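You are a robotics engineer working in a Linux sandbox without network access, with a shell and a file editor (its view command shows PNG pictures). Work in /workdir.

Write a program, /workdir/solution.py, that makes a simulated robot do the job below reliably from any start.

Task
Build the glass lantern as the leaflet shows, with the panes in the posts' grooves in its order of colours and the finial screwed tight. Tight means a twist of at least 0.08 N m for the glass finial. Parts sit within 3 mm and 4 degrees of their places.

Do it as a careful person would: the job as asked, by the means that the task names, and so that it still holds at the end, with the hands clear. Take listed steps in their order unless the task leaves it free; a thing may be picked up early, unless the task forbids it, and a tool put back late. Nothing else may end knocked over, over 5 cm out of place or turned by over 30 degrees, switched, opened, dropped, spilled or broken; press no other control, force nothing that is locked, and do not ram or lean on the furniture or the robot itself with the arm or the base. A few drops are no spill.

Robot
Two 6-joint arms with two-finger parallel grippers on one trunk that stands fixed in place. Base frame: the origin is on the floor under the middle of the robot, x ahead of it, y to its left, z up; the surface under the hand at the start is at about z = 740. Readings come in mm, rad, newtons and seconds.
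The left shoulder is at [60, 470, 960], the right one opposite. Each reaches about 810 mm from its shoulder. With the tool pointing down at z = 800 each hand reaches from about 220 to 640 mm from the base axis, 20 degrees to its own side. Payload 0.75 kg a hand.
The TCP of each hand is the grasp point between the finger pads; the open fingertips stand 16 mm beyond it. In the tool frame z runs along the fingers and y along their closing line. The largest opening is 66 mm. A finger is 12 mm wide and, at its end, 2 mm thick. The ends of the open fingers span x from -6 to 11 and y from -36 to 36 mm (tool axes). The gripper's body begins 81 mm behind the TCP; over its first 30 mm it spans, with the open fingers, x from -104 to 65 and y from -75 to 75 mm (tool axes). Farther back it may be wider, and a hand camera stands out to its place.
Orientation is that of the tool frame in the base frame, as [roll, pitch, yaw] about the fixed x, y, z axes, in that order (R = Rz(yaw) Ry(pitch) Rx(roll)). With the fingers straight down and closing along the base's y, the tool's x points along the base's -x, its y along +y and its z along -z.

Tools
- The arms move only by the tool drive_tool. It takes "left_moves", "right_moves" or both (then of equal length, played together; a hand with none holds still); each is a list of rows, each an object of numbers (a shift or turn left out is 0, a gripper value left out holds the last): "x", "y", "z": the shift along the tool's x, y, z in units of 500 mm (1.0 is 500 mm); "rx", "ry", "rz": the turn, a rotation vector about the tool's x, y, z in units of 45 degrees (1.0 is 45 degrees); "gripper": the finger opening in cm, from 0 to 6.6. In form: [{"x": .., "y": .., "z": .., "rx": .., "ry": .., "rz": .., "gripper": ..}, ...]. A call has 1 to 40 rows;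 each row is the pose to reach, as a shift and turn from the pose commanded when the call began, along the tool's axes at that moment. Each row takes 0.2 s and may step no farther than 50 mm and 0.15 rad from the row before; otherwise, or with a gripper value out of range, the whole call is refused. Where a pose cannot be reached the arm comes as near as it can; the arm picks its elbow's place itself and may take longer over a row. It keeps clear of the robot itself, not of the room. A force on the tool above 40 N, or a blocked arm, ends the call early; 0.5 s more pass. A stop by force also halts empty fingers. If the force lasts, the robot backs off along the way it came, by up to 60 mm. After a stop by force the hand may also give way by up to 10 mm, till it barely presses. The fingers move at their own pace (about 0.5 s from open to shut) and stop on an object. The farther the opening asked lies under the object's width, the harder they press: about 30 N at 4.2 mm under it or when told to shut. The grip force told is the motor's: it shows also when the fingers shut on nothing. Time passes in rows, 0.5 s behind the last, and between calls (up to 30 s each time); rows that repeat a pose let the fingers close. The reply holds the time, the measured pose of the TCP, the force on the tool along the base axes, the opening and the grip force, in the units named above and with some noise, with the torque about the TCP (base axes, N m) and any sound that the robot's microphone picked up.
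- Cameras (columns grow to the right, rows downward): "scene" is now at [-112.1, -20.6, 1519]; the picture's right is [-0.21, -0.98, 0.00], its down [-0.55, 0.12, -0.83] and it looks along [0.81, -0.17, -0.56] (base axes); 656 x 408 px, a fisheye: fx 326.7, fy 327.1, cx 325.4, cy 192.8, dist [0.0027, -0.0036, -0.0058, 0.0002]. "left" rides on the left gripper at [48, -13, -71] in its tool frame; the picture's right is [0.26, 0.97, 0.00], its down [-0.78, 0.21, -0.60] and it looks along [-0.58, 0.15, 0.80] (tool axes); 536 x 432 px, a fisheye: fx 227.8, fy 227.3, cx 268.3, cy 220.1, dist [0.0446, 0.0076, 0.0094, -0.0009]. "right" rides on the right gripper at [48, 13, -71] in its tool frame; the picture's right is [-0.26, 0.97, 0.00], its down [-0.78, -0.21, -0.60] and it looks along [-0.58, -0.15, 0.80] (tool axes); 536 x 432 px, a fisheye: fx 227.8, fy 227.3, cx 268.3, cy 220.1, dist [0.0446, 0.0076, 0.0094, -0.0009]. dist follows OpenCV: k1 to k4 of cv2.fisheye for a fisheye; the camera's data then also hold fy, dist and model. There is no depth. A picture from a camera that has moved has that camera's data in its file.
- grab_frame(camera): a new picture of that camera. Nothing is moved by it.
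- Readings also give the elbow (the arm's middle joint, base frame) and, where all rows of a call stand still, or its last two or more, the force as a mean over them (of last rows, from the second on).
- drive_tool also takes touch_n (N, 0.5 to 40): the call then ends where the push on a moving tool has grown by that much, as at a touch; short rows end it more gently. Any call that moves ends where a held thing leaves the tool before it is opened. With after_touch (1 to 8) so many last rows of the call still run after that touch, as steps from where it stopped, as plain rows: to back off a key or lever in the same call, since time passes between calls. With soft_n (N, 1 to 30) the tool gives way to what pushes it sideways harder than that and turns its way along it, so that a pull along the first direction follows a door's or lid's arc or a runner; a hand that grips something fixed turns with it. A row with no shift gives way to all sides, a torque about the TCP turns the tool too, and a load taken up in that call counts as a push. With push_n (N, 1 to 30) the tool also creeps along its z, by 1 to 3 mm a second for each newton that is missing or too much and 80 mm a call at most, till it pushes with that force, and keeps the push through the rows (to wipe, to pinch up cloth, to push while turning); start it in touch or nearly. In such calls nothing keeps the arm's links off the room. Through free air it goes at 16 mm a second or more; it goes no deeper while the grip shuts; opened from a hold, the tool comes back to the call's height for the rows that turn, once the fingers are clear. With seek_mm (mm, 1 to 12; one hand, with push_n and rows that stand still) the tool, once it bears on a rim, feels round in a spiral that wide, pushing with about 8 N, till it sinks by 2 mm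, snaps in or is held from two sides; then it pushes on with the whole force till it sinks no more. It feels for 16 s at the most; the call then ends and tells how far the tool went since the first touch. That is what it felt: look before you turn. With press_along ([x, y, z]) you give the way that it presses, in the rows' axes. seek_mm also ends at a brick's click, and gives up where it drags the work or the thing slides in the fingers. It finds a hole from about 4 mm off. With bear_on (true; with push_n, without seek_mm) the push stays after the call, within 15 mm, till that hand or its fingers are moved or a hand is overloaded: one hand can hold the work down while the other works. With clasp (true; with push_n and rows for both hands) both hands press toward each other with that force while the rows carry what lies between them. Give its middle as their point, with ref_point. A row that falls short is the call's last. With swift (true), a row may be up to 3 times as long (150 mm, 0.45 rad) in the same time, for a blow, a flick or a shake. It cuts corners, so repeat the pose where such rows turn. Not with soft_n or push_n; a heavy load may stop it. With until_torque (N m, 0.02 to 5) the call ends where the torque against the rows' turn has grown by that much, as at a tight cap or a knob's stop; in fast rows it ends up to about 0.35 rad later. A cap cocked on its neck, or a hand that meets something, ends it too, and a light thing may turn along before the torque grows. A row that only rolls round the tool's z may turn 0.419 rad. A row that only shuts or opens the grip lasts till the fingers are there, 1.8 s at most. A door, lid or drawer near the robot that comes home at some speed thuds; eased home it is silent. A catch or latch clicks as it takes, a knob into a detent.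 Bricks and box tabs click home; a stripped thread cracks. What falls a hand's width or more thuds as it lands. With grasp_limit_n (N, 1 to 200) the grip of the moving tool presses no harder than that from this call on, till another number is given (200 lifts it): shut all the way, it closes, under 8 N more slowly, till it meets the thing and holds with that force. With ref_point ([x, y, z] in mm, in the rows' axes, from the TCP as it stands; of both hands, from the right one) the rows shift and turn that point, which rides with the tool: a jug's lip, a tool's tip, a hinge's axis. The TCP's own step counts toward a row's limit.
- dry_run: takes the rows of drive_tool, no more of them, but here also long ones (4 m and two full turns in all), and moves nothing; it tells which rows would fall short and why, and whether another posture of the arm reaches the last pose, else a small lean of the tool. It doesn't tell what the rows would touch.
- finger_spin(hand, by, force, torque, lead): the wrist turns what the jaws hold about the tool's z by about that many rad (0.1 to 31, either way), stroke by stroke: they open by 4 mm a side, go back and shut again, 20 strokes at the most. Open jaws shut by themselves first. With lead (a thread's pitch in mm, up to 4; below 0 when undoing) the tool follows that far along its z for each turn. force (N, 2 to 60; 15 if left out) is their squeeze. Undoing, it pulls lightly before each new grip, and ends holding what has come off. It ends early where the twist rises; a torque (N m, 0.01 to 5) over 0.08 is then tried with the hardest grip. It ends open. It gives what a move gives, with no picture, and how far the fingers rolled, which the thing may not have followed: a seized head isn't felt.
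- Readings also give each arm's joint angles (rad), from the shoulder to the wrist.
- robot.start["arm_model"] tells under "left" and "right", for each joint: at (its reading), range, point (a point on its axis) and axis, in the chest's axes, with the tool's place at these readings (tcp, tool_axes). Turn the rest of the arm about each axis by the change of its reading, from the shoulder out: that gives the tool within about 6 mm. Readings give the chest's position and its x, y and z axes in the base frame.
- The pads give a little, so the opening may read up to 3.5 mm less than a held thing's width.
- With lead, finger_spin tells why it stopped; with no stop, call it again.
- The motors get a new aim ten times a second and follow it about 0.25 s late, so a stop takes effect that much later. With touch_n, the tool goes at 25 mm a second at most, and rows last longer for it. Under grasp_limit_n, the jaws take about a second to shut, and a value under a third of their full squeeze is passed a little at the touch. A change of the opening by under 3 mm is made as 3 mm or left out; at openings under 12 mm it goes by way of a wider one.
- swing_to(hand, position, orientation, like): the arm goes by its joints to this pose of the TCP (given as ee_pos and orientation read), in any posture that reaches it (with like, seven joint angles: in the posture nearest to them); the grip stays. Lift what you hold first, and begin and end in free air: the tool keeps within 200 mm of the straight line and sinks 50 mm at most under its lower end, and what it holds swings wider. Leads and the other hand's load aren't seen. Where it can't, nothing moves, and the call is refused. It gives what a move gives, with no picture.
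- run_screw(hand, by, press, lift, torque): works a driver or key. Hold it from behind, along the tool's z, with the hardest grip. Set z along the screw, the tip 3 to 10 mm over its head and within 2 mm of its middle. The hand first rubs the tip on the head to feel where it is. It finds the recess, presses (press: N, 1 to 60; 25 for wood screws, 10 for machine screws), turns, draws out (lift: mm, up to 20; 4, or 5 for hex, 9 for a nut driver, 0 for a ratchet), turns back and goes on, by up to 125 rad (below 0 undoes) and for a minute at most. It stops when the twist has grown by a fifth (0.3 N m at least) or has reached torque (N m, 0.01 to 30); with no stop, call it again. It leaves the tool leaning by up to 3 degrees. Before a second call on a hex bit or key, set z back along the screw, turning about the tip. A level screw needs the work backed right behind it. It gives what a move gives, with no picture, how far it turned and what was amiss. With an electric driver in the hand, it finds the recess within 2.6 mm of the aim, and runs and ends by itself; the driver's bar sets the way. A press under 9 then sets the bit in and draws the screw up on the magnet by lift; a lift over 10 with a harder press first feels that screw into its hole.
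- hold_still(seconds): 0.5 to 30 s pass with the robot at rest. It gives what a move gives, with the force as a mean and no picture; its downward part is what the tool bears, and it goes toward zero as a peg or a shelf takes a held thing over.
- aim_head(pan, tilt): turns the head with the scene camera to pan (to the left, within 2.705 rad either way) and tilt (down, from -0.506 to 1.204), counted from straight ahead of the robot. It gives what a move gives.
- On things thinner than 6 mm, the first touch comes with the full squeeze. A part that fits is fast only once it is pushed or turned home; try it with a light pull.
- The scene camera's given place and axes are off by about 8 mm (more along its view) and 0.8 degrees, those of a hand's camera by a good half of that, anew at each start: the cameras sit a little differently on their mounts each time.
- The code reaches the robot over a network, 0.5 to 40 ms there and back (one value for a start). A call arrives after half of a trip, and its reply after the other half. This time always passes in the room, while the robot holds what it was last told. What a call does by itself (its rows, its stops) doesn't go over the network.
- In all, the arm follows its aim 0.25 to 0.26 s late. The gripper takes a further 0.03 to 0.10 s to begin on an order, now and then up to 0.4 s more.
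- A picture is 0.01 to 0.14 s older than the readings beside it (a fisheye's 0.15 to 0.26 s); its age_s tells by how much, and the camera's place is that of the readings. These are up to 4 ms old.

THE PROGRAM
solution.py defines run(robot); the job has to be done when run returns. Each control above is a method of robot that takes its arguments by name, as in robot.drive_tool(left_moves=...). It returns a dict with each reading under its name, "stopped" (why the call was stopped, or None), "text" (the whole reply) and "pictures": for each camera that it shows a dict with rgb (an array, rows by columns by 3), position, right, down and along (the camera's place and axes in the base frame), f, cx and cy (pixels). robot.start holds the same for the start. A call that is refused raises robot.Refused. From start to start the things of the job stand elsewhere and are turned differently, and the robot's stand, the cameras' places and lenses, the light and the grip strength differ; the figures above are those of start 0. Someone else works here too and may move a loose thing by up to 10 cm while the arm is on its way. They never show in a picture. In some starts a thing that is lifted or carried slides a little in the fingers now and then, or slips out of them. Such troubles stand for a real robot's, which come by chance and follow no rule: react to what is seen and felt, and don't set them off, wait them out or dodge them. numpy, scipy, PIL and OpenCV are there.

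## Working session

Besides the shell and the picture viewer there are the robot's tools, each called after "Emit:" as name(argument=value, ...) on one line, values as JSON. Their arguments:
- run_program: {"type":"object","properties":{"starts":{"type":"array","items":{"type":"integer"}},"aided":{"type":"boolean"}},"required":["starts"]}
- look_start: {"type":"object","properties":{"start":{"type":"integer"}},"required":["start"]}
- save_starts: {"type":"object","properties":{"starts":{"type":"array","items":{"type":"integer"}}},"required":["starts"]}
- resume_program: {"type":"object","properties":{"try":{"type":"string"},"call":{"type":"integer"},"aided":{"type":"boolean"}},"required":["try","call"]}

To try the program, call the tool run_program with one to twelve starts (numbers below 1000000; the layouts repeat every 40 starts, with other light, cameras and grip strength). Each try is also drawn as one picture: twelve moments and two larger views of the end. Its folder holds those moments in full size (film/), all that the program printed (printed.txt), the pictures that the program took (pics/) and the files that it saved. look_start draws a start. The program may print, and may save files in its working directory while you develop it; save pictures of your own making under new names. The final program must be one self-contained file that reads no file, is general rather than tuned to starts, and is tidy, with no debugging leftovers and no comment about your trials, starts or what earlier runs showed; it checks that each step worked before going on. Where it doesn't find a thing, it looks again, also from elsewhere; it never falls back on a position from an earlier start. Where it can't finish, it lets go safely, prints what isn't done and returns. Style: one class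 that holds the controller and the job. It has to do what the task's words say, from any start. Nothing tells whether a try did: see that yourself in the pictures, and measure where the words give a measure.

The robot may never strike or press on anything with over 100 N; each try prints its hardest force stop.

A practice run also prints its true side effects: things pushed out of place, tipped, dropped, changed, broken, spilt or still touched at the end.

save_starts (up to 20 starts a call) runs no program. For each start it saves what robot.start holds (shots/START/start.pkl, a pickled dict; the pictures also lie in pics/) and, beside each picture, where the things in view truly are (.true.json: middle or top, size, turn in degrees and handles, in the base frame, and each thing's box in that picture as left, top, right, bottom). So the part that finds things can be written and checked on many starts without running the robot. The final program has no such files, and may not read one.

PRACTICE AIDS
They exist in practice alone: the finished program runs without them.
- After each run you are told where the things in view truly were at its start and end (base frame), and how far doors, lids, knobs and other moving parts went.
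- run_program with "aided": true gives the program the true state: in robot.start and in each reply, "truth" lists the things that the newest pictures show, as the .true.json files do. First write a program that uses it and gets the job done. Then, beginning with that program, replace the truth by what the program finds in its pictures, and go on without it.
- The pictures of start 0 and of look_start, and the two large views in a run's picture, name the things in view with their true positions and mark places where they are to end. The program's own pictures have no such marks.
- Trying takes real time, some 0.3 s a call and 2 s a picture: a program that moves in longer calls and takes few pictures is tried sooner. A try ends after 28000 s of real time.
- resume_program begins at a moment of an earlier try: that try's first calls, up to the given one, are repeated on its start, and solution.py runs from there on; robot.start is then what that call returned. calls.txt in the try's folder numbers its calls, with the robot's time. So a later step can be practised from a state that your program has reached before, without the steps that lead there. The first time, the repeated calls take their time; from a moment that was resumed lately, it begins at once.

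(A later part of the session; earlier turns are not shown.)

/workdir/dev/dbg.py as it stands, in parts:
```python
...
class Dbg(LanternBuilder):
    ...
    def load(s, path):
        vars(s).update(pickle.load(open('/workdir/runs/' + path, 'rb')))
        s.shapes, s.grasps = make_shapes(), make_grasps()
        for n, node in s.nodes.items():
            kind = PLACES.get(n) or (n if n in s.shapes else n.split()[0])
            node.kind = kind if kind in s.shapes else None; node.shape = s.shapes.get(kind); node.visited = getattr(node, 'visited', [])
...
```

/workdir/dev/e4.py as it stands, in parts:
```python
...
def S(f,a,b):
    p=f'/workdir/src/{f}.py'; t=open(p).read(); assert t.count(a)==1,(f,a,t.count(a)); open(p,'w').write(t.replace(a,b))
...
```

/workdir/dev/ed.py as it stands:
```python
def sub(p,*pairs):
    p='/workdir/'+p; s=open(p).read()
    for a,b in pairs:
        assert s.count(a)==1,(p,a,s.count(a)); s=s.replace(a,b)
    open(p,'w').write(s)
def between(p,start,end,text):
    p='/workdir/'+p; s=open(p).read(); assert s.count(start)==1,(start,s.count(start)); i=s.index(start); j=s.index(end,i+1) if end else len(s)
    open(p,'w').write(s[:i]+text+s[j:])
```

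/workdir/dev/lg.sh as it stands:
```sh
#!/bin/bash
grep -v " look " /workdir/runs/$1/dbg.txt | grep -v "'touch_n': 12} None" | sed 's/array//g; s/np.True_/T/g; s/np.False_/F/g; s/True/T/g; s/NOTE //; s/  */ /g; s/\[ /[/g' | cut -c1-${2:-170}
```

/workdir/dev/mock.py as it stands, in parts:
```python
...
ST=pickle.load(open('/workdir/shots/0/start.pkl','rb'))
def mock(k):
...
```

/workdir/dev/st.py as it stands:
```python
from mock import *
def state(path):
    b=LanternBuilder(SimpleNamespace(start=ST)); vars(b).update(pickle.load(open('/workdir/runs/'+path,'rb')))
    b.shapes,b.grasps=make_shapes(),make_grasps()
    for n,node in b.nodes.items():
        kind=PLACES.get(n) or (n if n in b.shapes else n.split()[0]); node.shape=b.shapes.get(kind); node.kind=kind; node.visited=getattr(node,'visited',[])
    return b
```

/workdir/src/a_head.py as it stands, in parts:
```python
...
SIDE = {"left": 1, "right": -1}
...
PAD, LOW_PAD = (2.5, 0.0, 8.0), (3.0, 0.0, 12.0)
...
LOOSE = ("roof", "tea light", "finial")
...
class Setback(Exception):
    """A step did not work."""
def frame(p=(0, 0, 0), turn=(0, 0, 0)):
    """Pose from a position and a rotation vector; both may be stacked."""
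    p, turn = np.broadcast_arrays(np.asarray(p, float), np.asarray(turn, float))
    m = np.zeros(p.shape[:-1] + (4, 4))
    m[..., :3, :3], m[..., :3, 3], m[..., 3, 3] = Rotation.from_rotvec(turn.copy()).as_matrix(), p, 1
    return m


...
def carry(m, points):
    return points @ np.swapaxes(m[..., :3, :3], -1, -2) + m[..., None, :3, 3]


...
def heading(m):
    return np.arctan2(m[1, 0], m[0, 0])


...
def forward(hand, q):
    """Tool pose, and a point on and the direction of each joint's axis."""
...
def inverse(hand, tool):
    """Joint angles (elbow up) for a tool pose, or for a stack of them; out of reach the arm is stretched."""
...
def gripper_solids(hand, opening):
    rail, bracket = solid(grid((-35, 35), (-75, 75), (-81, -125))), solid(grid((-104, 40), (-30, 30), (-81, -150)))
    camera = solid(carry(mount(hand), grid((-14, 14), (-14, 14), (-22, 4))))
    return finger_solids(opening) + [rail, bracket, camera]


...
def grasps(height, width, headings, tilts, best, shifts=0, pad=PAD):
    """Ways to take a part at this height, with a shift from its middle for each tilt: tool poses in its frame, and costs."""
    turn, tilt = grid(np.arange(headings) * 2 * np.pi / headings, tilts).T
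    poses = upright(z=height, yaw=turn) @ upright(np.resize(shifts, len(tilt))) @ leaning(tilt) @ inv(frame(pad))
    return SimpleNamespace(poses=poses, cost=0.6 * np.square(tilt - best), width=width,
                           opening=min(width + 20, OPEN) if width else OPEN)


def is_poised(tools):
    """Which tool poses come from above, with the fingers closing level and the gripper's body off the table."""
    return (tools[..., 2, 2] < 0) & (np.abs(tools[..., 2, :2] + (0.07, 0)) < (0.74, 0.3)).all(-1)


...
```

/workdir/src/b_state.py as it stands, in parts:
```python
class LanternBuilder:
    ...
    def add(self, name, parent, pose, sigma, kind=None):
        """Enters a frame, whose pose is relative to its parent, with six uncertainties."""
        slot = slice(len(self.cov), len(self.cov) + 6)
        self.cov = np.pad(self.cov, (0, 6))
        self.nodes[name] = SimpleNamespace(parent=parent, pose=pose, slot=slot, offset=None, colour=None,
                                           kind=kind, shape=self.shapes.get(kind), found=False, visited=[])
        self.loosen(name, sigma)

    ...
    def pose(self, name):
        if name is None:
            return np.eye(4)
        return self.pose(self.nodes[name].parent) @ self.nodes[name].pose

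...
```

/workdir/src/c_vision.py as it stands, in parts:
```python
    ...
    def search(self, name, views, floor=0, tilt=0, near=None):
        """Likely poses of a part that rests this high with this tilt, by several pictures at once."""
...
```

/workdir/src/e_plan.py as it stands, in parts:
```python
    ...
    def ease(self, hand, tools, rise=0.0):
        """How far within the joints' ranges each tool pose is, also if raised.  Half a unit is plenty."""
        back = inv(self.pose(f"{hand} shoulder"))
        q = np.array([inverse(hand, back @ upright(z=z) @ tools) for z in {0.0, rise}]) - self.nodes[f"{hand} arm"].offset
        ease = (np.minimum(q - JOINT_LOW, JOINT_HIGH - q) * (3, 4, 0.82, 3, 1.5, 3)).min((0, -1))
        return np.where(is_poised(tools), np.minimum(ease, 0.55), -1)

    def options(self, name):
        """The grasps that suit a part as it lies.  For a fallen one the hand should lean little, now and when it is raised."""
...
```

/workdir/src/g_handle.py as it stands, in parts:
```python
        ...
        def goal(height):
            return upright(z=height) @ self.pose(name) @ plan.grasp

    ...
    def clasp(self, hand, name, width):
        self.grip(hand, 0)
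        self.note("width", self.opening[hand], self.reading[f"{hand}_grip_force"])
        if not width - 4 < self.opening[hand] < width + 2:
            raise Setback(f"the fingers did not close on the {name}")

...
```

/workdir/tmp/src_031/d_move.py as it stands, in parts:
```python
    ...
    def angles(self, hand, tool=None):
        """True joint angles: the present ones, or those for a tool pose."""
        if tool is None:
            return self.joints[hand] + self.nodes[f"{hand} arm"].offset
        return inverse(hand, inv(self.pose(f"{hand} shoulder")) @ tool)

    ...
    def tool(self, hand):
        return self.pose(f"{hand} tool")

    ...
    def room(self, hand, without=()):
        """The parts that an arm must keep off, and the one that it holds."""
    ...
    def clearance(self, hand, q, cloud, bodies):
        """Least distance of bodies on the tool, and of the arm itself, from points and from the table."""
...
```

```bash
cd /workdir; dev/lg.sh 035_start345 | cut -c1-210
```

```text
[321 553s] DUMP 321
[321 553s] PLAN finial start_thread right 0.5 0.0 [0. 0. 176.5] F [0. 0.4 -1.4]
[326 563s] SETBACK the finial is not seen where it should be F [0. 0. 0.8]
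[332 569s] search finial (249,-490,748) 1.04 (258,-99,748) 0.91 (314,-210,754) 1.25 (246,-494,754) 0.98 (310,-223,768) 1.67 (388,-133,768) 0.81 (306,-220,740) 1.10 (305,-
[336 579s] search finial (249,-490,748) 1.07 (387,-292,748) 1.09 (320,-219,754) 1.23 (249,-519,754) 1.10 (310,-223,768) 1.73 (252,-467,768) 0.82 (306,-223,740) 1.16 (192,
[336 579s] DUMP 336
[336 579s] PLAN finial set_down right -0.07 2.48 [353. -347.9 754. ] F [-1.6 -1.1 -0.6]
[339 587s] REPLY drive_tool {} None | right hand out of reach, approached as far as the arm can: row 2 (row 2: the arm would meet the robot's body; short by 8.0 mm and 0.
[341 588s] REPLY drive_tool {} None | right hand out of reach, approached as far as the arm can: row 1 (row 1: the arm would meet the robot's body; short by 9.0 mm and 0.
[342 589s] jump finial [1.2 0.3 0.7 0.3 0.5 0.3] 0.64 1.07 F [-0.3 -0.9 1. ]
[343 589s] REPLY drive_tool {} None | right hand out of reach, approached as far as the arm can: row 1 (row 1: the arm would meet the robot's body; short by 20.0 mm and 0
[345 590s] REPLY drive_tool {} None | right hand out of reach, approached as far as the arm can: row 1 (row 1: the arm would meet the robot's body; short by 19.0 mm and 0
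[347 591s] REPLY drive_tool {} None | right hand out of reach, approached as far as the arm can: row 1 (row 1: the arm would meet the robot's body; short by 19.0 mm and 0
[347 592s] pick finial [28.1 -2.5 -69.7 0.5 -2.6 -0. ] F [-0.9 -0.9 0.1]
[348 593s] width 0.0 25.9 F [-0.8 -1.8 0.3]
[348 593s] SETBACK the fingers did not close on the finial F [-0.8 -1.8 0.3]
[354 602s] DUMP 354
[354 602s] PLAN finial set_down right -0.07 2.48 [353. -387.9 754. ] F
[357 608s] REPLY drive_tool {} None | right hand out of reach, approached as far as the arm can: row 1 (row 1: the arm would meet the robot's body; short by 6.0 mm and 0.
[359 609s] REPLY drive_tool {} None | right hand out of reach, approached as far as the arm can: row 1 (row 1: the arm would meet the robot's body; short by 11.0 mm and 0
[360 610s] jump finial [-0.9 1.1 -0.8 0.7 0.7 -0.8] 0.75 1.07 F [0.1 1.2 0.8]
[361 610s] REPLY drive_tool {} None | right hand out of reach, approached as far as the arm can: row 1 (row 1: the arm would meet the robot's body; short by 18.0 mm and 0
[363 611s] REPLY drive_tool {} None | right hand out of reach, approached as far as the arm can: row 1 (row 1: the arm would meet the robot's body; short by 19.0 mm and 0
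[365 612s] REPLY drive_tool {} None | right hand out of reach, approached as far as the arm can: row 1 (row 1: the arm would meet the robot's body; short by 23.0 mm and 0
[365 613s] pick finial [22.3 -5.8 -76.2 2.1 -2.8 1.2] F [-0.2 0.1 0.5]
[366 614s] width 0.0 26.1 F [-0.4 0. 0.9]
[366 614s] SETBACK the fingers did not close on the finial F [-0.4 0. 0.9]
[372 622s] DUMP 372
[372 622s] PLAN finial set_down right -0.02 2.48 [307.9 113. 754. ] F
[378 633s] pick finial [0.2 0.6 1.5 0. -0.4 -0.8] F [-0.7 -0.5 2. ]
[379 634s] width 26.4 33.1 F [-0.7 -1.5 -0.2]
[391 666s] jump finial [-3.3 -5.6 1.2 0. -0.3 -0.1] 0.5 1.22 F
[393 666s] search finial (313,114,748) 1.43 (258,-63,748) 0.97 (309,120,754) 1.70 (250,-81,754) 1.04 (322,128,768) 0.98 (509,234,768) 0.89 (319,126,740) 1.29 (758,-12,740
[397 675s] search finial (310,117,748) 1.48 (258,-65,748) 0.93 (307,120,754) 1.71 (256,-78,754) 1.06 (325,128,768) 0.98 (286,-102,768) 0.93 (320,130,740) 1.34 (759,193,74
[397 675s] DUMP 397
[397 675s] PLAN finial set_down left 0.35 0.9 [505. 0. 740.] F [-1. 0.8 0.2]
[405 686s] pick finial [0.8 -0.4 -0.3 -0.4 0.1 -0.2] F [2.6 -0.9 -1.2]
[406 688s] width 26.4 33.2 F [1.1 -1.1 -0.7]
[410 696s] jump finial [-0.3 -0.1 0.7 0.2 -2.1 -0.4] 1.01 1.08 F [-2.2 2.2 0.3]
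[415 702s] DUMP 415
[415 702s] PLAN finial set_down right 0.33 0.6 [355. -400. 740.] F [2.5 -1.3 -1.4]
[424 719s] pick finial [0.2 -0.6 0.2 -0.2 0.1 -0. ] F [-0.4 -1.2 0.6]
[425 721s] width 26.4 32.9 F [1.1 -0.4 2. ]
[434 737s] DUMP 434
[434 737s] PLAN finial start_thread right 0.49 0.0 [0. 0. 176.5] F [2. 1.5 -1.7]
[440 748s] pick finial [0.2 0.2 0.5 0.2 -0.2 0.1] F [0.9 0. -0.2]
[441 749s] width 26.4 32.7 F [0.6 0.2 -0.3]
[448 759s] finial [-1. -4. 21.5] [-0.1 -0.3 131.1] F [-2.3 -3.5 -1.1]
[450 760s] finial [0.7 -0.5 13.6] [-0.1 -0.4 131.2] F [2.5 3.2 -1.1]
[452 761s] finial [0. -0.8 9.8] [0.1 -0.3 131.4] F [2.6 3.3 0. ]
[454 763s] jump finial [0.6 -0.1 -2.1 0.1 1.3 -0.3] 0.98 1.03 F [2.9 2.9 1.4]
[454 763s] finial [0.2 -0.4 5. ] [-0.1 -0.2 131.6] F [2.9 2.9 1.4]
[456 765s] REPLY drive_tool {'until_torque': 0.15} None | right joints allow a turn about the tool's z of: [0.175, -5.76]
[457 773s] finial [0.7 -0.6 4.9] [-0.5 0.3 131.6] F [1.2 0.6 5.9]
[460 778s] finial [0.6 -0.7 5.7] [-0.9 0.5 131.7] F [0. -1.9 -0.4]
[462 780s] finial [0.5 -0.7 5.5] [-0.7 1.1 131.9] F [0.4 -0.6 -1. ]
[463 781s] width 26.4 32.7 F [0. -0.1 -0.5]
[465 782s] REPLY drive_tool {'until_torque': 0.15} None | right joints allow a turn about the tool's z of: [0.175, -5.76]
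[468 796s] finial [0.5 -0.9 4.8] [-0.5 1.2 132. ] F [-0.8 -1.3 -0.5]
[470 797s] finial [0.4 -0.9 4.6] [-0.4 1.2 132.1] F [-0.1 0.1 -1.7]
[471 798s] width 26.4 32.6 F [0.1 0.1 0.3]
[473 799s] REPLY drive_tool {'until_torque': 0.15} None | right joints allow a turn about the tool's z of: [0.175, -5.76]
[476 813s] finial [0.5 -1.1 4.3] [-0.3 0.8 132.2] F [-2.3 -2.4 -0.5]
[478 814s] finial [0.4 -1.1 3.9] [-0.3 0.7 132.3] F [0.8 0.9 -1.5]
[479 816s] width 26.4 33.0 F [0.8 1.6 -0.1]
[481 816s] REPLY drive_tool {'until_torque': 0.15} None | right joints allow a turn about the tool's z of: [0.175, -5.76]
[484 830s] finial [0.4 -1.1 3.1] [-0.1 0.9 132.4] F [-0.9 -1.4 -0.3]
[486 831s] finial [0.3 -1.1 2.7] [0.3 0.9 132.6] F [-0.4 -0.3 -1.9]
[487 833s] width 26.4 32.6 F [0.7 0.2 -0.3]
[489 834s] REPLY drive_tool {'until_torque': 0.15} None | right joints allow a turn about the tool's z of: [0.175, -5.76]
[492 848s] finial [0.3 -1.1 2. ] [0.5 1. 132.7] F [-0.9 -1.1 0.3]
[494 849s] finial [0.3 -1. 2. ] [0.7 1. 132.9] F [1. 0.9 -0.9]
[495 850s] width 26.4 33.5 F [2. 0.3 -0.6]
[497 851s] REPLY drive_tool {'until_torque': 0.15} None | right joints allow a turn about the tool's z of: [0.175, -5.76]
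[500 865s] finial [0.2 -1.2 1. ] [0.7 0.9 132.8] F [-0.3 0. 1.1]
[502 866s] finial [0.2 -1.2 1.1] [0.8 0.7 132.9] F [-0.2 0.9 -0.9]
[503 868s] width 26.4 33.3 F [1.4 2.4 -0.1]
[505 869s] REPLY drive_tool {'until_torque': 0.15} stopped in row 28 (right hand): the torque grew by the amount asked; the commanded pose is now the measured one | right
[508 880s] finial [0.2 -1.1 0.6] [0.7 1. 133. ] F [-0.5 -0.5 -0.5]
[510 881s] finial [0.2 -1.1 0.9] [0.8 1. 133. ] F [-0.2 -0.6 0.3]
[512 884s] width 26.4 32.8 F [-1.3 -2.1 0.2]
[514 884s] REPLY drive_tool {'until_torque': 0.15} stopped in row 4 (right hand): the torque grew by the amount asked; the commanded pose is now the measured one | right 
[517 890s] finial [0.2 -1.1 1.4] [0.3 0.9 132.9] F [0.4 0.5 -1. ]
```

```bash
cd /workdir; grep -h "out of reach, appr" runs/035_start345/dbg.txt | head -3 | cut -c1-520; for r in runs/0{27,28,29,30,32,33}_*; do n=$(grep -c "out of reach, appr" $r/dbg.txt); [ $n -gt 0 ] && echo $r $n $(grep "out of reach, appr" $r/dbg.txt | grep -c "robot's body"); done; cd dev; cat > f12.py <<'E'
from st import *
L=pickle.load(open('/workdir/runs/035_start345/log.pkl','rb'))
for c,h,cmd,q,F,T,o in L:
    if 337<=c<=348 or 355<=c<=366 or 373<=c<=379:
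        t,p,_=forward(h,q); t2=forward(h,cmd)[0]
        print(c,h,cmd.round(2),q.round(2),t[:3,3].round(),t[:3,2].round(2),t[:3,0].round(2),'wrist',p[3].round(),'elbow',p[2].round())
E
python f12.py
```

```text
[339 587s] REPLY drive_tool {} None | right hand out of reach, approached as far as the arm can: row 2 (row 2: the arm would meet the robot's body; short by 8.0 mm and 0.0 rad) right joints allow a turn about the tool's z of: [3.84, -2.269]
[341 588s] REPLY drive_tool {} None | right hand out of reach, approached as far as the arm can: row 1 (row 1: the arm would meet the robot's body; short by 9.0 mm and 0.0 rad) right joints allow a turn about the tool's z of: [3.84, -2.269]
[343 589s] REPLY drive_tool {} None | right hand out of reach, approached as far as the arm can: row 1 (row 1: the arm would meet the robot's body; short by 20.0 mm and 0.017 rad) right joints allow a turn about the tool's z of: [3.84, -2.269]
337 right [ 1.21  0.13  2.47 -1.31  0.61 -0.88] [ 1.21  0.13  2.48 -1.31  0.6  -0.88] [ 273. -221.  835.] [ 0.62  0.08 -0.78] [0.78 0.07 0.62] wrist [ 149. -236.  991.] elbow [  95. -379. 1250.]
339 right [ 1.12  0.34  2.43 -1.73  0.6  -0.47] [ 1.19  0.17  2.48 -1.4   0.59 -0.79] [ 278. -219.  827.] [ 0.63  0.09 -0.77] [0.77 0.06 0.63] wrist [ 153. -235.  982.] elbow [ 100. -368. 1246.]
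341 right [ 1.13  0.47  2.41 -1.87  0.63 -0.28] [ 1.19  0.17  2.47 -1.4   0.59 -0.79] [ 279. -218.  827.] [ 0.63  0.09 -0.77] [0.77 0.06 0.63] wrist [ 153. -235.  982.] elbow [ 100. -368. 1246.]
343 right [ 1.13  0.48  2.4  -1.84  0.64 -0.3 ] [ 1.19  0.17  2.47 -1.4   0.59 -0.79] [ 279. -218.  827.] [ 0.63  0.09 -0.77] [0.77 0.06 0.63] wrist [ 153. -235.  982.] elbow [ 100. -368. 1246.]
345 right [ 1.13  0.48  2.41 -1.86  0.64 -0.3 ] [ 1.19  0.17  2.47 -1.4   0.59 -0.79] [ 279. -218.  827.] [ 0.63  0.09 -0.77] [0.77 0.06 0.63] wrist [ 153. -235.  982.] elbow [ 100. -368. 1246.]
347 right [ 1.13  0.48  2.41 -1.87  0.63 -0.29] [ 1.19  0.17  2.47 -1.4   0.59 -0.79] [ 279. -218.  827.] [ 0.63  0.09 -0.77] [0.77 0.06 0.63] wrist [ 153. -235.  982.] elbow [ 100. -368. 1246.]
348 right [ 1.19  0.16  2.46 -1.4   0.6  -0.79] [ 1.19  0.17  2.47 -1.4   0.6  -0.79] [ 279. -219.  827.] [ 0.63  0.08 -0.77] [0.77 0.06 0.63] wrist [ 153. -235.  981.] elbow [ 101. -368. 1245.]
355 right [ 1.29  0.33  2.17 -0.94  0.95 -0.71] [ 1.29  0.32  2.17 -0.91  0.94 -0.73] [ 272. -194.  833.] [ 0.6  -0.21 -0.77] [ 0.68 -0.36  0.63] wrist [ 152. -151.  987.] elbow [ 102. -325. 1226.]
357 right [ 1.19  0.45  2.17 -1.08  0.85 -0.61] [ 1.28  0.33  2.18 -0.93  0.92 -0.72] [ 276. -194.  830.] [ 0.61 -0.21 -0.77] [ 0.68 -0.36  0.63] wrist [ 155. -153.  984.] elbow [ 104. -324. 1225.]
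359 right [ 1.19  0.56  2.15 -1.15  0.81 -0.5 ] [ 1.28  0.33  2.18 -0.93  0.92 -0.72] [ 276. -194.  830.] [ 0.6  -0.21 -0.77] [ 0.68 -0.36  0.63] wrist [ 155. -153.  983.] elbow [ 104. -323. 1225.]
361 right [ 1.2   0.56  2.15 -1.15  0.83 -0.52] [ 1.28  0.33  2.18 -0.93  0.92 -0.72] [ 276. -194.  830.] [ 0.6  -0.21 -0.77] [ 0.68 -0.36  0.63] wrist [ 155. -153.  983.] elbow [ 104. -323. 1225.]
363 right [ 1.2   0.56  2.15 -1.14  0.83 -0.52] [ 1.28  0.33  2.18 -0.93  0.92 -0.72] [ 276. -195.  829.] [ 0.6  -0.21 -0.77] [ 0.68 -0.36  0.63] wrist [ 155. -154.  983.] elbow [ 104. -324. 1225.]
365 right [ 1.2   0.56  2.15 -1.14  0.83 -0.51] [ 1.28  0.33  2.18 -0.93  0.92 -0.72] [ 276. -195.  829.] [ 0.6  -0.21 -0.77] [ 0.68 -0.36  0.63] wrist [ 155. -153.  983.] elbow [ 104. -323. 1225.]
366 right [ 1.28  0.32  2.17 -0.93  0.92 -0.71] [ 1.28  0.33  2.18 -0.93  0.92 -0.71] [ 275. -195.  828.] [ 0.6  -0.21 -0.77] [ 0.68 -0.36  0.63] wrist [ 155. -153.  982.] elbow [ 104. -323. 1224.]
373 right [0.35 0.17 2.4  1.14 0.69 0.85] [0.34 0.2  2.39 1.15 0.71 0.83] [ 313. -254.  832.] [-0.03  0.62 -0.78] [-0.1   0.78  0.62] wrist [ 320. -378.  988.] elbow [ 170. -431. 1243.]
375 right [0.45 0.35 2.35 1.39 0.6  0.65] [0.44 0.35 2.36 1.39 0.61 0.65] [ 312. -227.  789.] [-0.02  0.61 -0.79] [-0.1   0.79  0.61] wrist [ 316. -349.  947.] elbow [ 204. -402. 1221.]
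377 right [0.45 0.46 2.34 1.53 0.6  0.47] [0.45 0.47 2.35 1.53 0.59 0.48] [ 311. -226.  757.] [-0.03  0.61 -0.79] [-0.1   0.79  0.61] wrist [ 316. -347.  916.] elbow [ 231. -388. 1200.]
379 right [0.45 0.46 2.33 1.53 0.59 0.48] [0.45 0.47 2.35 1.52 0.59 0.48] [ 312. -226.  757.] [-0.03  0.6  -0.8 ] [-0.11  0.79  0.6 ] wrist [ 317. -346.  916.] elbow [ 231. -388. 1200.]
```

```bash
cd /workdir/dev; cat > f12.py <<'E'
from st import *
R=[]
for f in sorted(glob.glob('/workdir/runs/0[23]*/log.pkl')):
    try: L=pickle.load(open(f,'rb'))
    except Exception: continue
    for c,h,cmd,q,F,T,o in L:
        t,p,_=forward(h,q); back=carry(t,np.array([[-104,0,-115.]]))[0]
        R.append((p[3][0],p[3][1],p[3][2],*t[:3,3],*back,np.abs(cmd-q).max(),f.split('/')[-2],c,h))
R=[r for r in R if r[5]<930]
print(len(R))
for key in (0,6):
  seen=set()
  for r in sorted(R,key=lambda r:r[key]):
    if r[10] in seen: continue
    seen.add(r[10]); print(np.array(r[:9]).round(),round(r[9],2),r[10:])
    if len(seen)>14: break
  print()
E
python f12.py
```

```text
6732
[ 100.    0. 1011.  257.   27.  890.  228.   23. 1043.] 0.03 ('033_start4', 268, 'left')
[ 145.  -12. 1027.  260.    6.  864.  277.   11. 1019.] 0.01 ('026_start213', 98, 'left')
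[ 148.  -37. 1075.  254.   -8.  909.  275.    4. 1062.] 0.01 ('029_start333', 90, 'left')
[ 149. -236.  991.  273. -221.  835.  121. -237.  860.] 0.01 ('035_start345', 337, 'right')
[ 166.  -43. 1014.  298.  -69.  866.  300.  -36. 1017.] 0.01 ('028_start296', 137, 'left')
[ 169.   51. 1008.  300.  112.  870.  289.  108. 1024.] 0.01 ('029_start321', 196, 'right')
[ 176.  -37. 1083.  293.  -38.  921.  310.  -34. 1075.] 0.01 ('022_start53', 359, 'right')
[ 179.   30. 1059.  290.   44.  894.  312.   45. 1047.] 0.03 ('029_start332', 233, 'right')
[ 179.   47. 1066.  297.   47.  905.  313.   50. 1059.] 0.01 ('021_start53', 299, 'right')
[ 187.   23. 1063.  295.   65.  901.  313.   67. 1055.] 0.03 ('027_start246', 271, 'right')
[ 188.   42. 1064.  295.   67.  898.  319.   68. 1051.] 0.03 ('029_start320', 217, 'right')
[ 196.   20. 1064.  299.   64.  899.  321.   67. 1052.] 0.03 ('026_start200', 190, 'right')
[ 197.   -1. 1011.  339.   18.  871.  330.   14. 1026.] 0.06 ('027_start269', 343, 'right')
[ 207.   21. 1053.  244.  -61.  874.  210. -108. 1018.] 0.01 ('029_start325', 109, 'left')
[ 211.    6. 1077.  336.   14.  922.  345.   14. 1077.] 0.01 ('028_start309', 332, 'right')

[ 149. -236.  991.  273. -221.  835.  121. -237.  860.] 0.01 ('035_start345', 337, 'right')
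[ 296.   31. 1097.  259.   18.  901.  180.    5. 1033.] 0.01 ('033_start4', 343, 'left')
[ 301. -266.  999.  271. -284.  802.  189. -298.  933.] 0.02 ('030_start10', 100, 'right')
[ 303. -310.  962.  268. -311.  765.  190. -281.  895.] 0.01 ('027_start250', 78, 'right')
[ 275.   76. 1067.  291.   44.  870.  192.   10.  985.] 0.01 ('026_start204', 143, 'left')
[274. 199. 967. 276. 204. 768. 199. 130. 880.] 0.03 ('026_start200', 413, 'left')
[ 293.   80. 1068.  302.   47.  871.  200.   29.  987.] 0.01 ('029_start324', 141, 'left')
[ 293.   70. 1067.  310.   36.  871.  202.   22.  981.] 0.0 ('029_start333', 139, 'left')
[ 207.   21. 1053.  244.  -61.  874.  210. -108. 1018.] 0.01 ('029_start325', 109, 'left')
[ 325.  -56. 1098.  296.  -59.  900.  210.  -58. 1029.] 0.03 ('029_start335', 216, 'right')
[ 325.    9. 1068.  312.   43.  871.  218.   -1.  987.] 0.02 ('029_start332', 147, 'left')
[ 320.   12. 1070.  323.   51.  874.  219.   11.  982.] 0.01 ('029_start320', 110, 'left')
[ 337.  311. 1018.  298.  304.  822.  219.  298.  956.] 0.03 ('027_start246', 341, 'left')
[ 218.  -54. 1059.  246. -131.  877.  221. -182. 1021.] 0.02 ('029_start327', 125, 'left')
[ 320. -279.  965.  325. -278.  765.  231. -229.  879.] 0.01 ('028_start294', 319, 'right')
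```

```bash
cd /workdir; python - <<'E'
import glob,re,numpy as np
R=[]
for f in sorted(glob.glob('runs/0{27,28,29}_*/dbg.txt')+glob.glob('runs/02[789]_*/dbg.txt')+glob.glob('runs/03*/dbg.txt')):
    for l in open(f):
        if m:=re.search(r'NOTE pick (.*?) \[(.*?)\]',l):
            v=np.array(m[2].split(),float); R.append((np.abs(v[:3]).max(),np.linalg.norm(v[:3]),m[1],f.split('/')[1],v))
R.sort(key=lambda r:-r[0]); print(len(R))
for r in R[:12]: print(r)
E
```

```text
566
(np.float64(76.2), np.float64(79.60760013968516), 'finial', '035_start345', array([ 22.3,  -5.8, -76.2,   2.1,  -2.8,   1.2]))
(np.float64(69.7), np.float64(75.19275231031247), 'finial', '035_start345', array([ 28.1,  -2.5, -69.7,   0.5,  -2.6,  -0. ]))
(np.float64(4.1), np.float64(4.802082881417188), 'post 2', '030_start5', array([-2.5, -0. , -4.1,  0.1, -0.2, -0. ]))
(np.float64(3.7), np.float64(4.3886216514983385), 'finial', '028_start305', array([ 3.7, -1.4,  1.9,  0.3,  0.8, -0.2]))
(np.float64(2.4), np.float64(2.630589287593181), 'plinth', '027_start250', array([-2.4, -1. , -0.4, -0.1, -0.6,  0.3]))
(np.float64(2.3), np.float64(2.958039891549808), 'pane stand', '028_start298', array([ 1.1,  1.5,  2.3, -0.3,  0. ,  0.1]))
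(np.float64(2.2), np.float64(2.86705423736629), 'finial', '030_start12', array([ 1.3,  1.3,  2.2, -0.1,  0.2, -0. ]))
(np.float64(2.1), np.float64(2.471841418861655), 'pane 0', '028_start308', array([ 2.1,  0.7,  1.1, -0.2,  0.5,  0.3]))
(np.float64(2.0), np.float64(2.12602916254693), 'post 3', '028_start305', array([-2. , -0.6, -0.4, -0.1, -0.3, -0.3]))
(np.float64(2.0), np.float64(2.449489742783178), 'tea light', '028_start310', array([2. , 0.2, 1.4, 0. , 0.3, 0. ]))
(np.float64(1.8), np.float64(2.4758836806279896), 'post 3', '027_start250', array([1.8, 0.8, 1.5, 0.1, 0.1, 0.2]))
(np.float64(1.8), np.float64(1.972308292331602), 'post 2', '028_start305', array([-1.8, -0.4, -0.7, -0.5, -0.6, -0.9]))
```

```bash
cd /workdir/dev; python - <<'E'
from e4 import *
S(A,'''PAD, LOW_PAD = (2.5, 0.0, 8.0), (3.0, 0.0, 12.0)
''','''PAD, LOW_PAD = (2.5, 0.0, 8.0), (3.0, 0.0, 12.0)
# The corner of the gripper that would meet the robot's own body, and how far ahead it must stay.
HEEL, BODY_FRONT = (-104.0, 0.0, -115.0, 1.0), 180.0
''')
S(E,'''        return np.where(is_poised(tools), np.minimum(ease, 0.55), -1)''','''        return np.where(is_poised(tools) & (tools[..., 0, :] @ HEEL > BODY_FRONT), np.minimum(ease, 0.55), -1)''')
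S(G,'''        if options.width:
            self.clasp(hand, name, options.width)
''','''        if np.abs((self.tool(hand) - goal(0))[:3, 3]).max() > 8:
            raise Setback(f"the hand does not get to the {name}")
        if options.width:
            self.clasp(hand, name, options.width)
''')
E
cat p3.py; cat p3s.sh; time python p3.py 2>&1 | cut -c1-220 | tail -45
```

```text
from mock import *
import os
NOISE=int(os.environ.get('NOISE',0))
def sim(k):
    b=mock(k); o=f'{k:2d} '; t0=time.time(); rs=np.random.default_rng(k+100*NOISE)
    if NOISE:
        b.front=(b.front[0],b.front[1]+rs.normal()*8)
        for h in SIDE: b.nodes[h+' shoulder'].pose=frame(rs.normal(size=3)*4); b.nodes[h+' arm'].offset=rs.normal(size=6)*(.02,.015,.015,.05,.03,.03)
        if NOISE>10:
            for n in ('plinth',*LOOSE):
                if rs.random()<.4:
                    for _ in range(50):
                        a=rs.random()*6.3; m=upright(*(rs.uniform(40,100)*np.array([np.cos(a),np.sin(a)])))@b.pose(n)
                        if b.gaps(n,m,b.parts([n]))>15 and b.on_table(n,m[None])[0] and m[0,3]<680: b.nodes[n].pose=m; break
    home=b.pose('pane stand')
    for i in range(30):
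        p=b.next_plan()
        if p is None: o+='NONE!!'+str({n:b.pose(n)[:2,3].round() for n in LOOSE+('pane stand','post stand')}); break
        f=p.finish.__name__; n=p.name
        tag={'set_down':n[:3]+'>','drag':'DRAG'}.get(f,n[0].upper()+' ' if n in LOOSE else 'p' if n in POSTS else '')
        o+=f'{tag}{p.hand[0]}{tilt(p)*10:.0f}:{p.score*100:.0f}'
        if f=='drag': o+='(%.0f,%.0f)'%tuple((p.seat-b.pose(n))[:2,3])
        if n=='plinth': o+='(%.0f,%.0f)'%tuple(p.seat[:2,3])
        o+=' '
        if f in('set_down','drag'):
            b.nodes[n].visited.append(p.seat); b.moves[n]+=1; b.nodes[n].pose=p.seat@upright(*rs.normal(size=2)*1.5,0,rs.normal()*.01)
            g=b.gaps(n,b.pose(n),[m for m in b.parts(b.family(n))])
            if g<6: o+=f'GAP{g:.0f}!! '
        else: b.nodes[n].parent,b.nodes[n].pose='plinth',p.seat; b.seated.add(n)
        if n=='finial' and f!='set_down': break
    else: o+='LOOP!!'
    d=np.linalg.norm((b.pose('pane stand')-home)[:2,3])
    return o+(f' home{d:.0f}' if d else '')+('!!' if d>46 else '')+f' n{i+1} {time.time()-t0:.0f}s'
if __name__=='__main__':
    from multiprocessing import Pool
    with Pool(2) as P:
        for o in P.imap(sim,map(int,sys.argv[1:]) if sys.argv[1:] else range(40)): print(o)
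#!/bin/bash
cd /workdir/dev; python p3.py $@ > ../tmp/p3.txt; grep -E "NONE|:-?[0-9]([ (])|:-|:[12][0-9][ (]" ../tmp/p3.txt | sed -E 's/ [lr][0-9]:[45][0-9]//g'
 0 fin>l0:55 pli>l5:48(302,12) T r2:55 pl3:54 pl2:55 pl2:55 pl2:55 r5:50 r2:55 r2:55 r6:40 R l2:55 F l0:49  n13 5s
 1 pli>l2:55(314,48) fin>l5:40 T l2:55 pl2:55 pl2:55 pl2:55 pl2:55 r3:52 r3:52 l5:45 l5:37 R l2:55 F l0:55  n13 6s
 2 tea>r2:55 pli>l3:53(350,-48) DRAGr5:55(-61,-173) T r2:55 pl6:45 pl5:51 pl3:54 pl2:55 r2:55 r2:55 r3:50 r6:43 fin>r7:3 R l5:48 DRAGr5:55(49,174) F r0:50  home12 n16 5s
 3 pli>l2:55(290,-12) fin>r5:38 T r2:55 pl5:51 pl3:54 pl3:54 pl2:55 r3:54 r2:55 r2:55 r5:50 R l2:55 F r0:55  n13 5s
 4 fin>r0:55 pli>l5:40(314,-24) T r2:55 pl5:51 pl2:55 pl3:54 pl2:55 r5:50 r3:54 r2:55 r2:55 R l3:53 F r0:54  n13 5s
 5 pli>l3:53(314,-36) T r2:55 pl5:51 pl3:51 pl2:55 pl2:55 r3:54 r2:55 r3:54 r6:43 fin>r6:29 R l3:53 F r0:55  n13 5s
 6 roo>l2:55 fin>l2:51 pli>l5:48(302,24) T r5:43 pl2:55 pl2:55 pl2:55 pl2:55 r6:43 r2:55 r2:55 r6:43 R l2:55 F l0:55  n14 7s
 7 fin>r0:55 pli>l3:53(302,-72) T l5:48 pl7:38 pl6:45 pl3:54 pl2:55 r2:55 r2:55 r2:55 r3:51 R l5:48 F r0:55  n13 5s
 8 pli>l2:55(326,-24) fin>r5:28 T l2:55 pl5:51 pl2:55 pl3:54 pl2:55 r3:52 r2:55 r2:55 r5:50 R l3:53 F r0:48  n13 4s
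 9 fin>r3:50 pli>l3:53(362,-48) DRAGr5:55(-33,-1) T r3:34 pl6:44 pl6:45 pl3:54 pl2:55 r2:55 r2:55 r3:54 r5:46 R l5:48 F r0:48  home33 n14 10s
10 tea>r2:55 fin>r0:55 pli>r5:48(314,-60) T r2:55 pl6:43 pl5:51 pl3:54 pl2:55 r2:55 r2:55 r3:54 r2:55 R l3:50 F r0:55  n14 6s
11 tea>r2:55 fin>r0:55 pli>l3:53(350,-48) DRAGr5:55(-24,-102) T r2:54 pl6:36 pl5:46 pl3:54 pl2:55 r3:54 r3:53 r2:55 r5:40 R l7:25 DRAGr5:55(3,98) F r0:54  home19 n16 6s
12 pli>l3:53(302,12) fin>r5:41 T r0:54 pl5:51 pl3:54 pl2:55 pl2:55 r2:55 r5:46 r6:43 r2:55 R l2:55 F r0:33  n13 6s
13 pli>l2:55(302,-24) T r2:55 pl3:45 pl6:44 pl5:51 pl2:55 r3:54 r2:55 r2:55 r6:40 R l2:54 F r0:53  n12 4s
14 fin>r0:55 pli>l3:53(350,-48) tea>r3:13 T r2:55 pl7:38 pl5:51 pl3:54 pl2:55 r3:54 r2:55 r3:54 r6:39 R l5:48 F r0:55  n14 3s
15 pli>l2:55(302,-24) T l3:53 pl5:51 pl2:55 pl3:54 pl2:55 r3:54 r2:55 r2:55 r5:46 fin>r5:42 R l2:55 F r0:55  n13 5s
16 pli>l2:55(362,24) DRAGr5:55(-33,-3) T r5:22 pl5:47 pl5:51 pl3:54 pl3:54 r8:32 r3:52 r3:53 r8:23 fin>l8:-42 R l2:55 F l0:34  home30 n14 8s
17 fin>r0:55 pli>l2:55(290,-36) T l6:40 pl5:51 pl2:55 pl3:54 pl2:55 r2:55 r2:55 r3:53 r6:42 R l3:53 F r0:55  n13 5s
18 fin>r0:55 pli>l5:48(398,-72) DRAGr5:55(-68,-80) T r2:55 pl6:-18 pl7:41 pl5:50 pl3:54 r2:55 r2:55 r5:50 r5:44 roo>l8:7 R l6:38 DRAGr5:55(47,88) F r0:44  home22 n16 1s
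19 fin>r0:55 pli>l3:53(350,-36) T l3:53 pl9:24 pl6:29 pl6:45 pl6:45 r3:54 r2:55 r2:55 r5:43 R l3:51 F r0:47  n13 3s
20 tea>l2:55 pli>r2:55(314,-36) T l2:55 pl5:44 pl2:55 pl3:54 pl2:55 r2:54 r2:54 r3:54 r7:33 fin>r6:32 R l3:53 F r0:55  n14 5s
21 tea>l2:55 pli>l2:55(314,-36) T l2:55 pl6:45 pl5:51 pl3:54 pl2:55 r2:55 r2:55 r3:54 r6:40 R l3:53 F r0:55  n13 5s
22 pli>l2:55(290,12) fin>r3:50 T r0:47 pl2:55 pl2:55 pl2:55 pl2:55 r5:48 r5:49 r2:55 r2:55 R l2:55 F r0:38  n13 6s
23 pli>r2:55(338,-36) tea>r8:15 T r2:55 pl6:31 pl6:45 pl3:54 pl3:54 r3:54 r2:55 r2:55 r6:43 R l3:53 F r0:51  n13 4s
24 tea>r2:55 fin>r2:54 pli>l3:52(302,-36) T r2:55 pl5:51 pl3:54 pl2:55 pl2:55 r3:54 r2:55 r2:55 r3:54 R l3:53 F r0:55  n14 7s
25 tea>r2:55 pli>r3:53(350,-36) T r2:55 pl3:39 pl5:40 pl2:55 pl2:55 r5:50 r5:50 r2:55 r2:55 fin>l6:21 fin>r5:36 R l3:53 F r0:45  n15 4s
26 tea>r2:55 pli>r2:55(362,-60) DRAGr5:55(-16,-60) T r2:55 pl8:30 pl6:33 pl5:51 pl3:54 r3:54 r2:55 r2:55 r5:45 fin>r7:16 R l5:48 DRAGr5:55(5,60) F r0:55  home11 n16 3s
27 fin>r0:55 pli>l2:55(302,-24) T l2:55 pl5:51 pl3:54 pl2:55 pl2:55 r3:54 r2:55 r5:50 r6:43 R l3:50 F r0:55  n13 5s
28 pli>l5:36(362,-48) fin>l0:55 fin>r5:34 T r2:55 pl6:40 pl5:49 pl3:54 pl2:55 r2:55 r3:54 r5:45 r8:28 R l5:48 F r0:48  n14 3s
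29 tea>r2:55 pli>l3:53(350,-48) DRAGr5:55(-35,-139) T r2:55 pl7:39 pl5:47 pl3:54 pl2:55 r3:54 r2:55 r2:55 r5:50 fin>l5:43 fin>r5:33 R l5:48 DRAGr5:55(18,140) F r0:53  home18 n17 4s
30 DRAGr5:55(45,-52) pli>l3:53(350,-48) T l5:48 pl7:41 pl6:45 pl3:54 pl2:55 r3:54 r3:50 r2:55 r5:38 R l5:48 DRAGr5:55(-20,59) F r0:54  home29 n14 3s
31 DRAGl5:55(33,-5) pli>l2:55(302,-12) T l2:55 pl5:51 pl2:55 pl2:55 pl2:55 r2:55 r2:55 l6:43 r3:52 R l3:49 F r0:37  home33 n13 5s
32 fin>r0:55 pli>l3:53(362,-48) T r2:55 pl8:25 pl7:41 pl5:48 pl3:54 r2:55 r2:55 r6:37 r3:54 R l5:48 F r0:50  n13 2s
33 pli>l3:53(362,-48) DRAGr5:55(0,-100) fin>r5:39 T r2:55 pl7:15 pl8:37 pl5:51 pl3:53 r3:54 r2:55 r2:55 r5:46 R l5:48 DRAGr5:55(2,100) F r0:49  home2 n15 3s
34 fin>r0:55 pli>l2:55(314,-12) T l6:38 pl5:51 pl5:51 pl2:55 pl2:55 r2:55 r5:50 r5:50 r2:55 R l2:55 F r0:45  n13 5s
35 pli>l2:55(302,-24) DRAGr5:55(-31,-101) T r2:55 pl5:51 pl2:55 pl3:54 pl2:55 r3:54 r2:55 r2:55 r6:43 R l2:53 DRAGr5:55(10,101) F r0:47  home19 n14 5s
36 fin>r0:55 pli>l2:55(302,-12) T l3:53 pl5:51 pl2:55 pl3:54 pl2:55 r6:41 r3:54 r2:55 r2:55 R l2:55 F r0:49  n13 5s
37 tea>l2:55 pli>r7:29(326,-12) T l2:55 pl5:51 pl2:55 pl3:54 pl2:55 r2:55 r2:55 r5:46 r5:50 R l2:54 F r0:32  n13 4s
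38 pli>l2:55(350,24) T r5:48 pl3:54 pl2:55 pl2:55 pl2:55 r3:54 r8:22 r6:35 r5:44 R l2:55 F l0:41  n12 2s
39 pli>r2:55(362,-48) DRAGr5:55(0,-60) T r2:55 pl6:-25 pl7:39 pl9:8 pl3:54 r3:54 r2:55 r2:55 r6:38 fin>r8:-24 R l5:48 DRAGr5:55(2,59) F r0:49  home1 n15 4s
real	1m36.693s
user	3m2.312s
sys	0m6.963s
```

```bash
cd /workdir/dev; for n in 1 11 12; do NOISE=$n python p3.py 2>&1 | grep '!!' | cut -c1-330; echo "-- $n"; done
```

```text
-- 1
23 pli>r2:55(338,-36) NONE!!{'roof': array([403., 131.]), 'tea light': array([655.,   5.]), 'finial': array([ 433., -276.]), 'pane stand': array([ 567., -286.]), 'post stand': array([566., 156.])} n2 2s
-- 11
37 tea>l2:55 NONE!!{'roof': array([319., 222.]), 'tea light': array([378., 377.]), 'finial': array([ 591., -123.]), 'pane stand': array([ 362., -215.]), 'post stand': array([492., 238.])} n2 2s
-- 12
```

```bash
cd /workdir/dev; for n in 2 3 4 5 6 7 8 9; do NOISE=$n python p3.py 23 16 18 39 14 2 2>&1 | grep '!!' | cut -c1-250; echo "-- $n"; done; NOISE=11 python - <<'E'
from p3 import *
import p3
b=mock(37); print({n:(b.pose(n)[:2,3].round(),np.degrees(heading(b.pose(n))).round()) for n in LOOSE+('plinth','pane stand','post stand')})
E
```

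```text
-- 2
-- 3
-- 4
-- 5
-- 6
-- 7
-- 8
-- 9
{'roof': (array([319., 222.]), np.float64(-155.0)), 'tea light': (array([401.,  15.]), np.float64(-80.0)), 'finial': (array([ 556., -171.]), np.float64(-109.0)), 'plinth': (array([573., -20.]), np.float64(179.0)), 'pane stand': (array([ 362., -215.]), np.float64(-69.0)), 'post stand': (array([492., 238.]), np.float64(91.0))}
```

```bash
cd /workdir/dev; python - <<'E'
from mock import *
for j in ST['arm_model']['right']['joints'] if 'joints' in ST['arm_model']['right'] else [ST['arm_model']['right']]: print(j)
k=23; b=mock(k); rs=np.random.default_rng(k+100)
b.front=(b.front[0],b.front[1]+rs.normal()*8)
for h in SIDE: b.nodes[h+' shoulder'].pose=frame(rs.normal(size=3)*4); b.nodes[h+' arm'].offset=rs.normal(size=6)*(.02,.015,.015,.05,.03,.03); print(b.nodes[h+' shoulder'].pose[:3,3],b.nodes[h+' arm'].offset)
o=b.grasps['tea light']
for h in SIDE:
    T=b.pose('tea light')@o.poses; e=b.ease(h,T,35); i=np.argsort(-e)[:4]; print(h,e[i],inverse(h,T[i]).round(2))
    print([b.clearance(h,b.angles(h,t),b.room(h,['tea light']).cloud,gripper_solids(h,o.opening)) for t in T[i]])
E
grep -h "PLAN tea" ../runs/0{26,27,28,29}_start{223,263,303,343}/dbg.txt 2>/dev/null
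```

```text
{'at': [0.90268, 0.28065, 0.0, 1.4296, 0.0014, 1.45019, 0.89867], 'range': [[-3.05433, 3.05433], [-1.81514, 1.22173], [0.0, 0.0], [0.03491, 3.10669], [-3.05433, 3.05433], [-1.8326, 2.19911], [-3.05433, 3.05433]], 'point': [[60.0, -470.0, -48.0], [60.0, -470.0, 0.0], [60.0, -470.0, 0.0], [146.9, -359.9, 271.8], [269.6, -204.4, 244.0], [331.0, -126.7, 230.1], [329.6, -128.1, 125.3]], 'axis': [[0.0, 0.0, 1.0], [-0.785, 0.6195, 0.0], [0.0, 0.0, 0.0], [-0.785, 0.6195, 0.0], [0.6135, 0.7774, -0.139], [-0.7849, 0.6197, 0.0013], [-0.0128, -0.0141, -0.9998]], 'slides': [False, False, False, False, False, False, False], 'tcp': [328.5, -129.5, 30.3], 'tool_axes': [[-0.9999, -0.0029, 0.0121], [-0.0031, 0.9999, -0.014], [-0.012, -0.0141, -0.9998]]}
[-1.47  5.15  0.78] [ 0.02  0.01 -0.01  0.03 -0.01 -0.01]
[ 0.39 -6.1   4.77] [-0.01  0.02  0.    0.08 -0.02 -0.01]
left [-0.64 -0.64 -0.64 -0.64] [[ 0.78  1.37  0.2   0.    1.58 -3.06]
 [ 0.78  1.37  0.2  -0.    1.58  2.96]
 [ 0.78  1.37  0.2   0.    1.58 -2.8 ]
 [ 0.78  1.37  0.2  -0.    1.58  2.7 ]]
[np.float64(-21.162748868072185), np.float64(-21.402979169823766), np.float64(-9.741651170668092), np.float64(-21.404134581775565)]
right [0.47 0.47 0.44 0.42] [[ 0.65  1.05  0.99 -0.42  0.48  0.62]
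 [ 0.53  1.06  0.98  0.45  0.5  -0.67]
 [ 0.74  1.08  1.05 -1.18  0.54  1.57]
 [ 0.45  1.09  1.03  1.17  0.57 -1.57]]
[np.float64(-6.591523606781152), np.float64(-22.683549459911383), np.float64(12.045426437818719), np.float64(-39.443550522458004)]
[13 27s] NOTE PLAN tea light insert right 0.22 0.75 [ 0.  0. 24.] F [1.  0.  1.1]
```

```bash
cd /workdir/dev; cat mock.py; python - <<'E'
from mock import *
b=mock(23); print({n:b.pose(n)[:2,3].round() for n in LOOSE+('plinth','pane stand','post stand')})
E
NOISE=1 python p3.py 23
```

```text
import sys,glob,json,pickle,time
src=''.join(open(f).read() for f in sorted(glob.glob('/workdir/src/[a-z]_*.py'))); exec(compile(src,'src','exec'))
np.set_printoptions(precision=2,suppress=True,linewidth=200)
L=json.load(open('/workdir/dev/layouts.json'))
ST=pickle.load(open('/workdir/shots/0/start.pkl','rb'))
def mock(k):
    b=LanternBuilder(SimpleNamespace(start=ST)); b.enter_parts(); T=[]; b.front=json.load(open('/workdir/dev/fronts.json'))[str(k)]
    for t in L[str(k)]:
        if not any(u['name']==t['name'] and np.linalg.norm(np.subtract(u['centre'],t['centre']))<8 for u in T): T.append(t)
    P=lambda t: upright(*t['centre'][:2],t['foot_top_z'][0],np.radians(t['yaw'])); f=lambda s:[t for t in T if s in t['name']]
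    for n,s in (('plinth','plinth'),('roof','roof'),('tea light','light'),('finial','finial')): b.nodes[n].pose=P(f(s)[0]) if f(s) else upright(620,-100,740)
    ps=sorted(f('corner post'),key=lambda t:t['centre'][1]); c=np.array([t['centre'] for t in ps]); d=c[-1]-c[0]
    b.nodes['post stand'].pose=upright(*c.mean(0)[:2],740,np.arctan2(d[1],d[0]))
    for n,t in zip(POSTS,ps): b.nodes[n].pose=inv(b.pose('post stand'))@P(t)
    ps=f('lantern pane'); b.nodes['pane stand'].pose=upright(*np.mean([t['centre'] for t in ps],0)[:2],740,np.radians(ps[0]['yaw']))
    for n,t in zip(PANES,ps): b.nodes[n].pose=inv(b.pose('pane stand'))@P(t); b.nodes[n].colour=t['name'].split()[0]
    for n in b.nodes.values(): n.found=n.shape is not None
    for n in PLACES: b.nodes[n].found=False
    return b
def tilt(p): return np.arccos(np.clip(-p.grasp[2,2],-1,1))
{'roof': array([403., 131.]), 'tea light': array([624., -86.]), 'finial': array([ 433., -276.]), 'plinth': array([372., -79.]), 'pane stand': array([ 567., -286.]), 'post stand': array([566., 156.])}
23 pli>r2:55(326,-36) tea>r8:10 T r2:55 pl6:25 pl6:45 pl3:54 pl3:54 r3:54 r2:55 r2:55 r6:43 R l3:53 F r0:55  n13 4s
```

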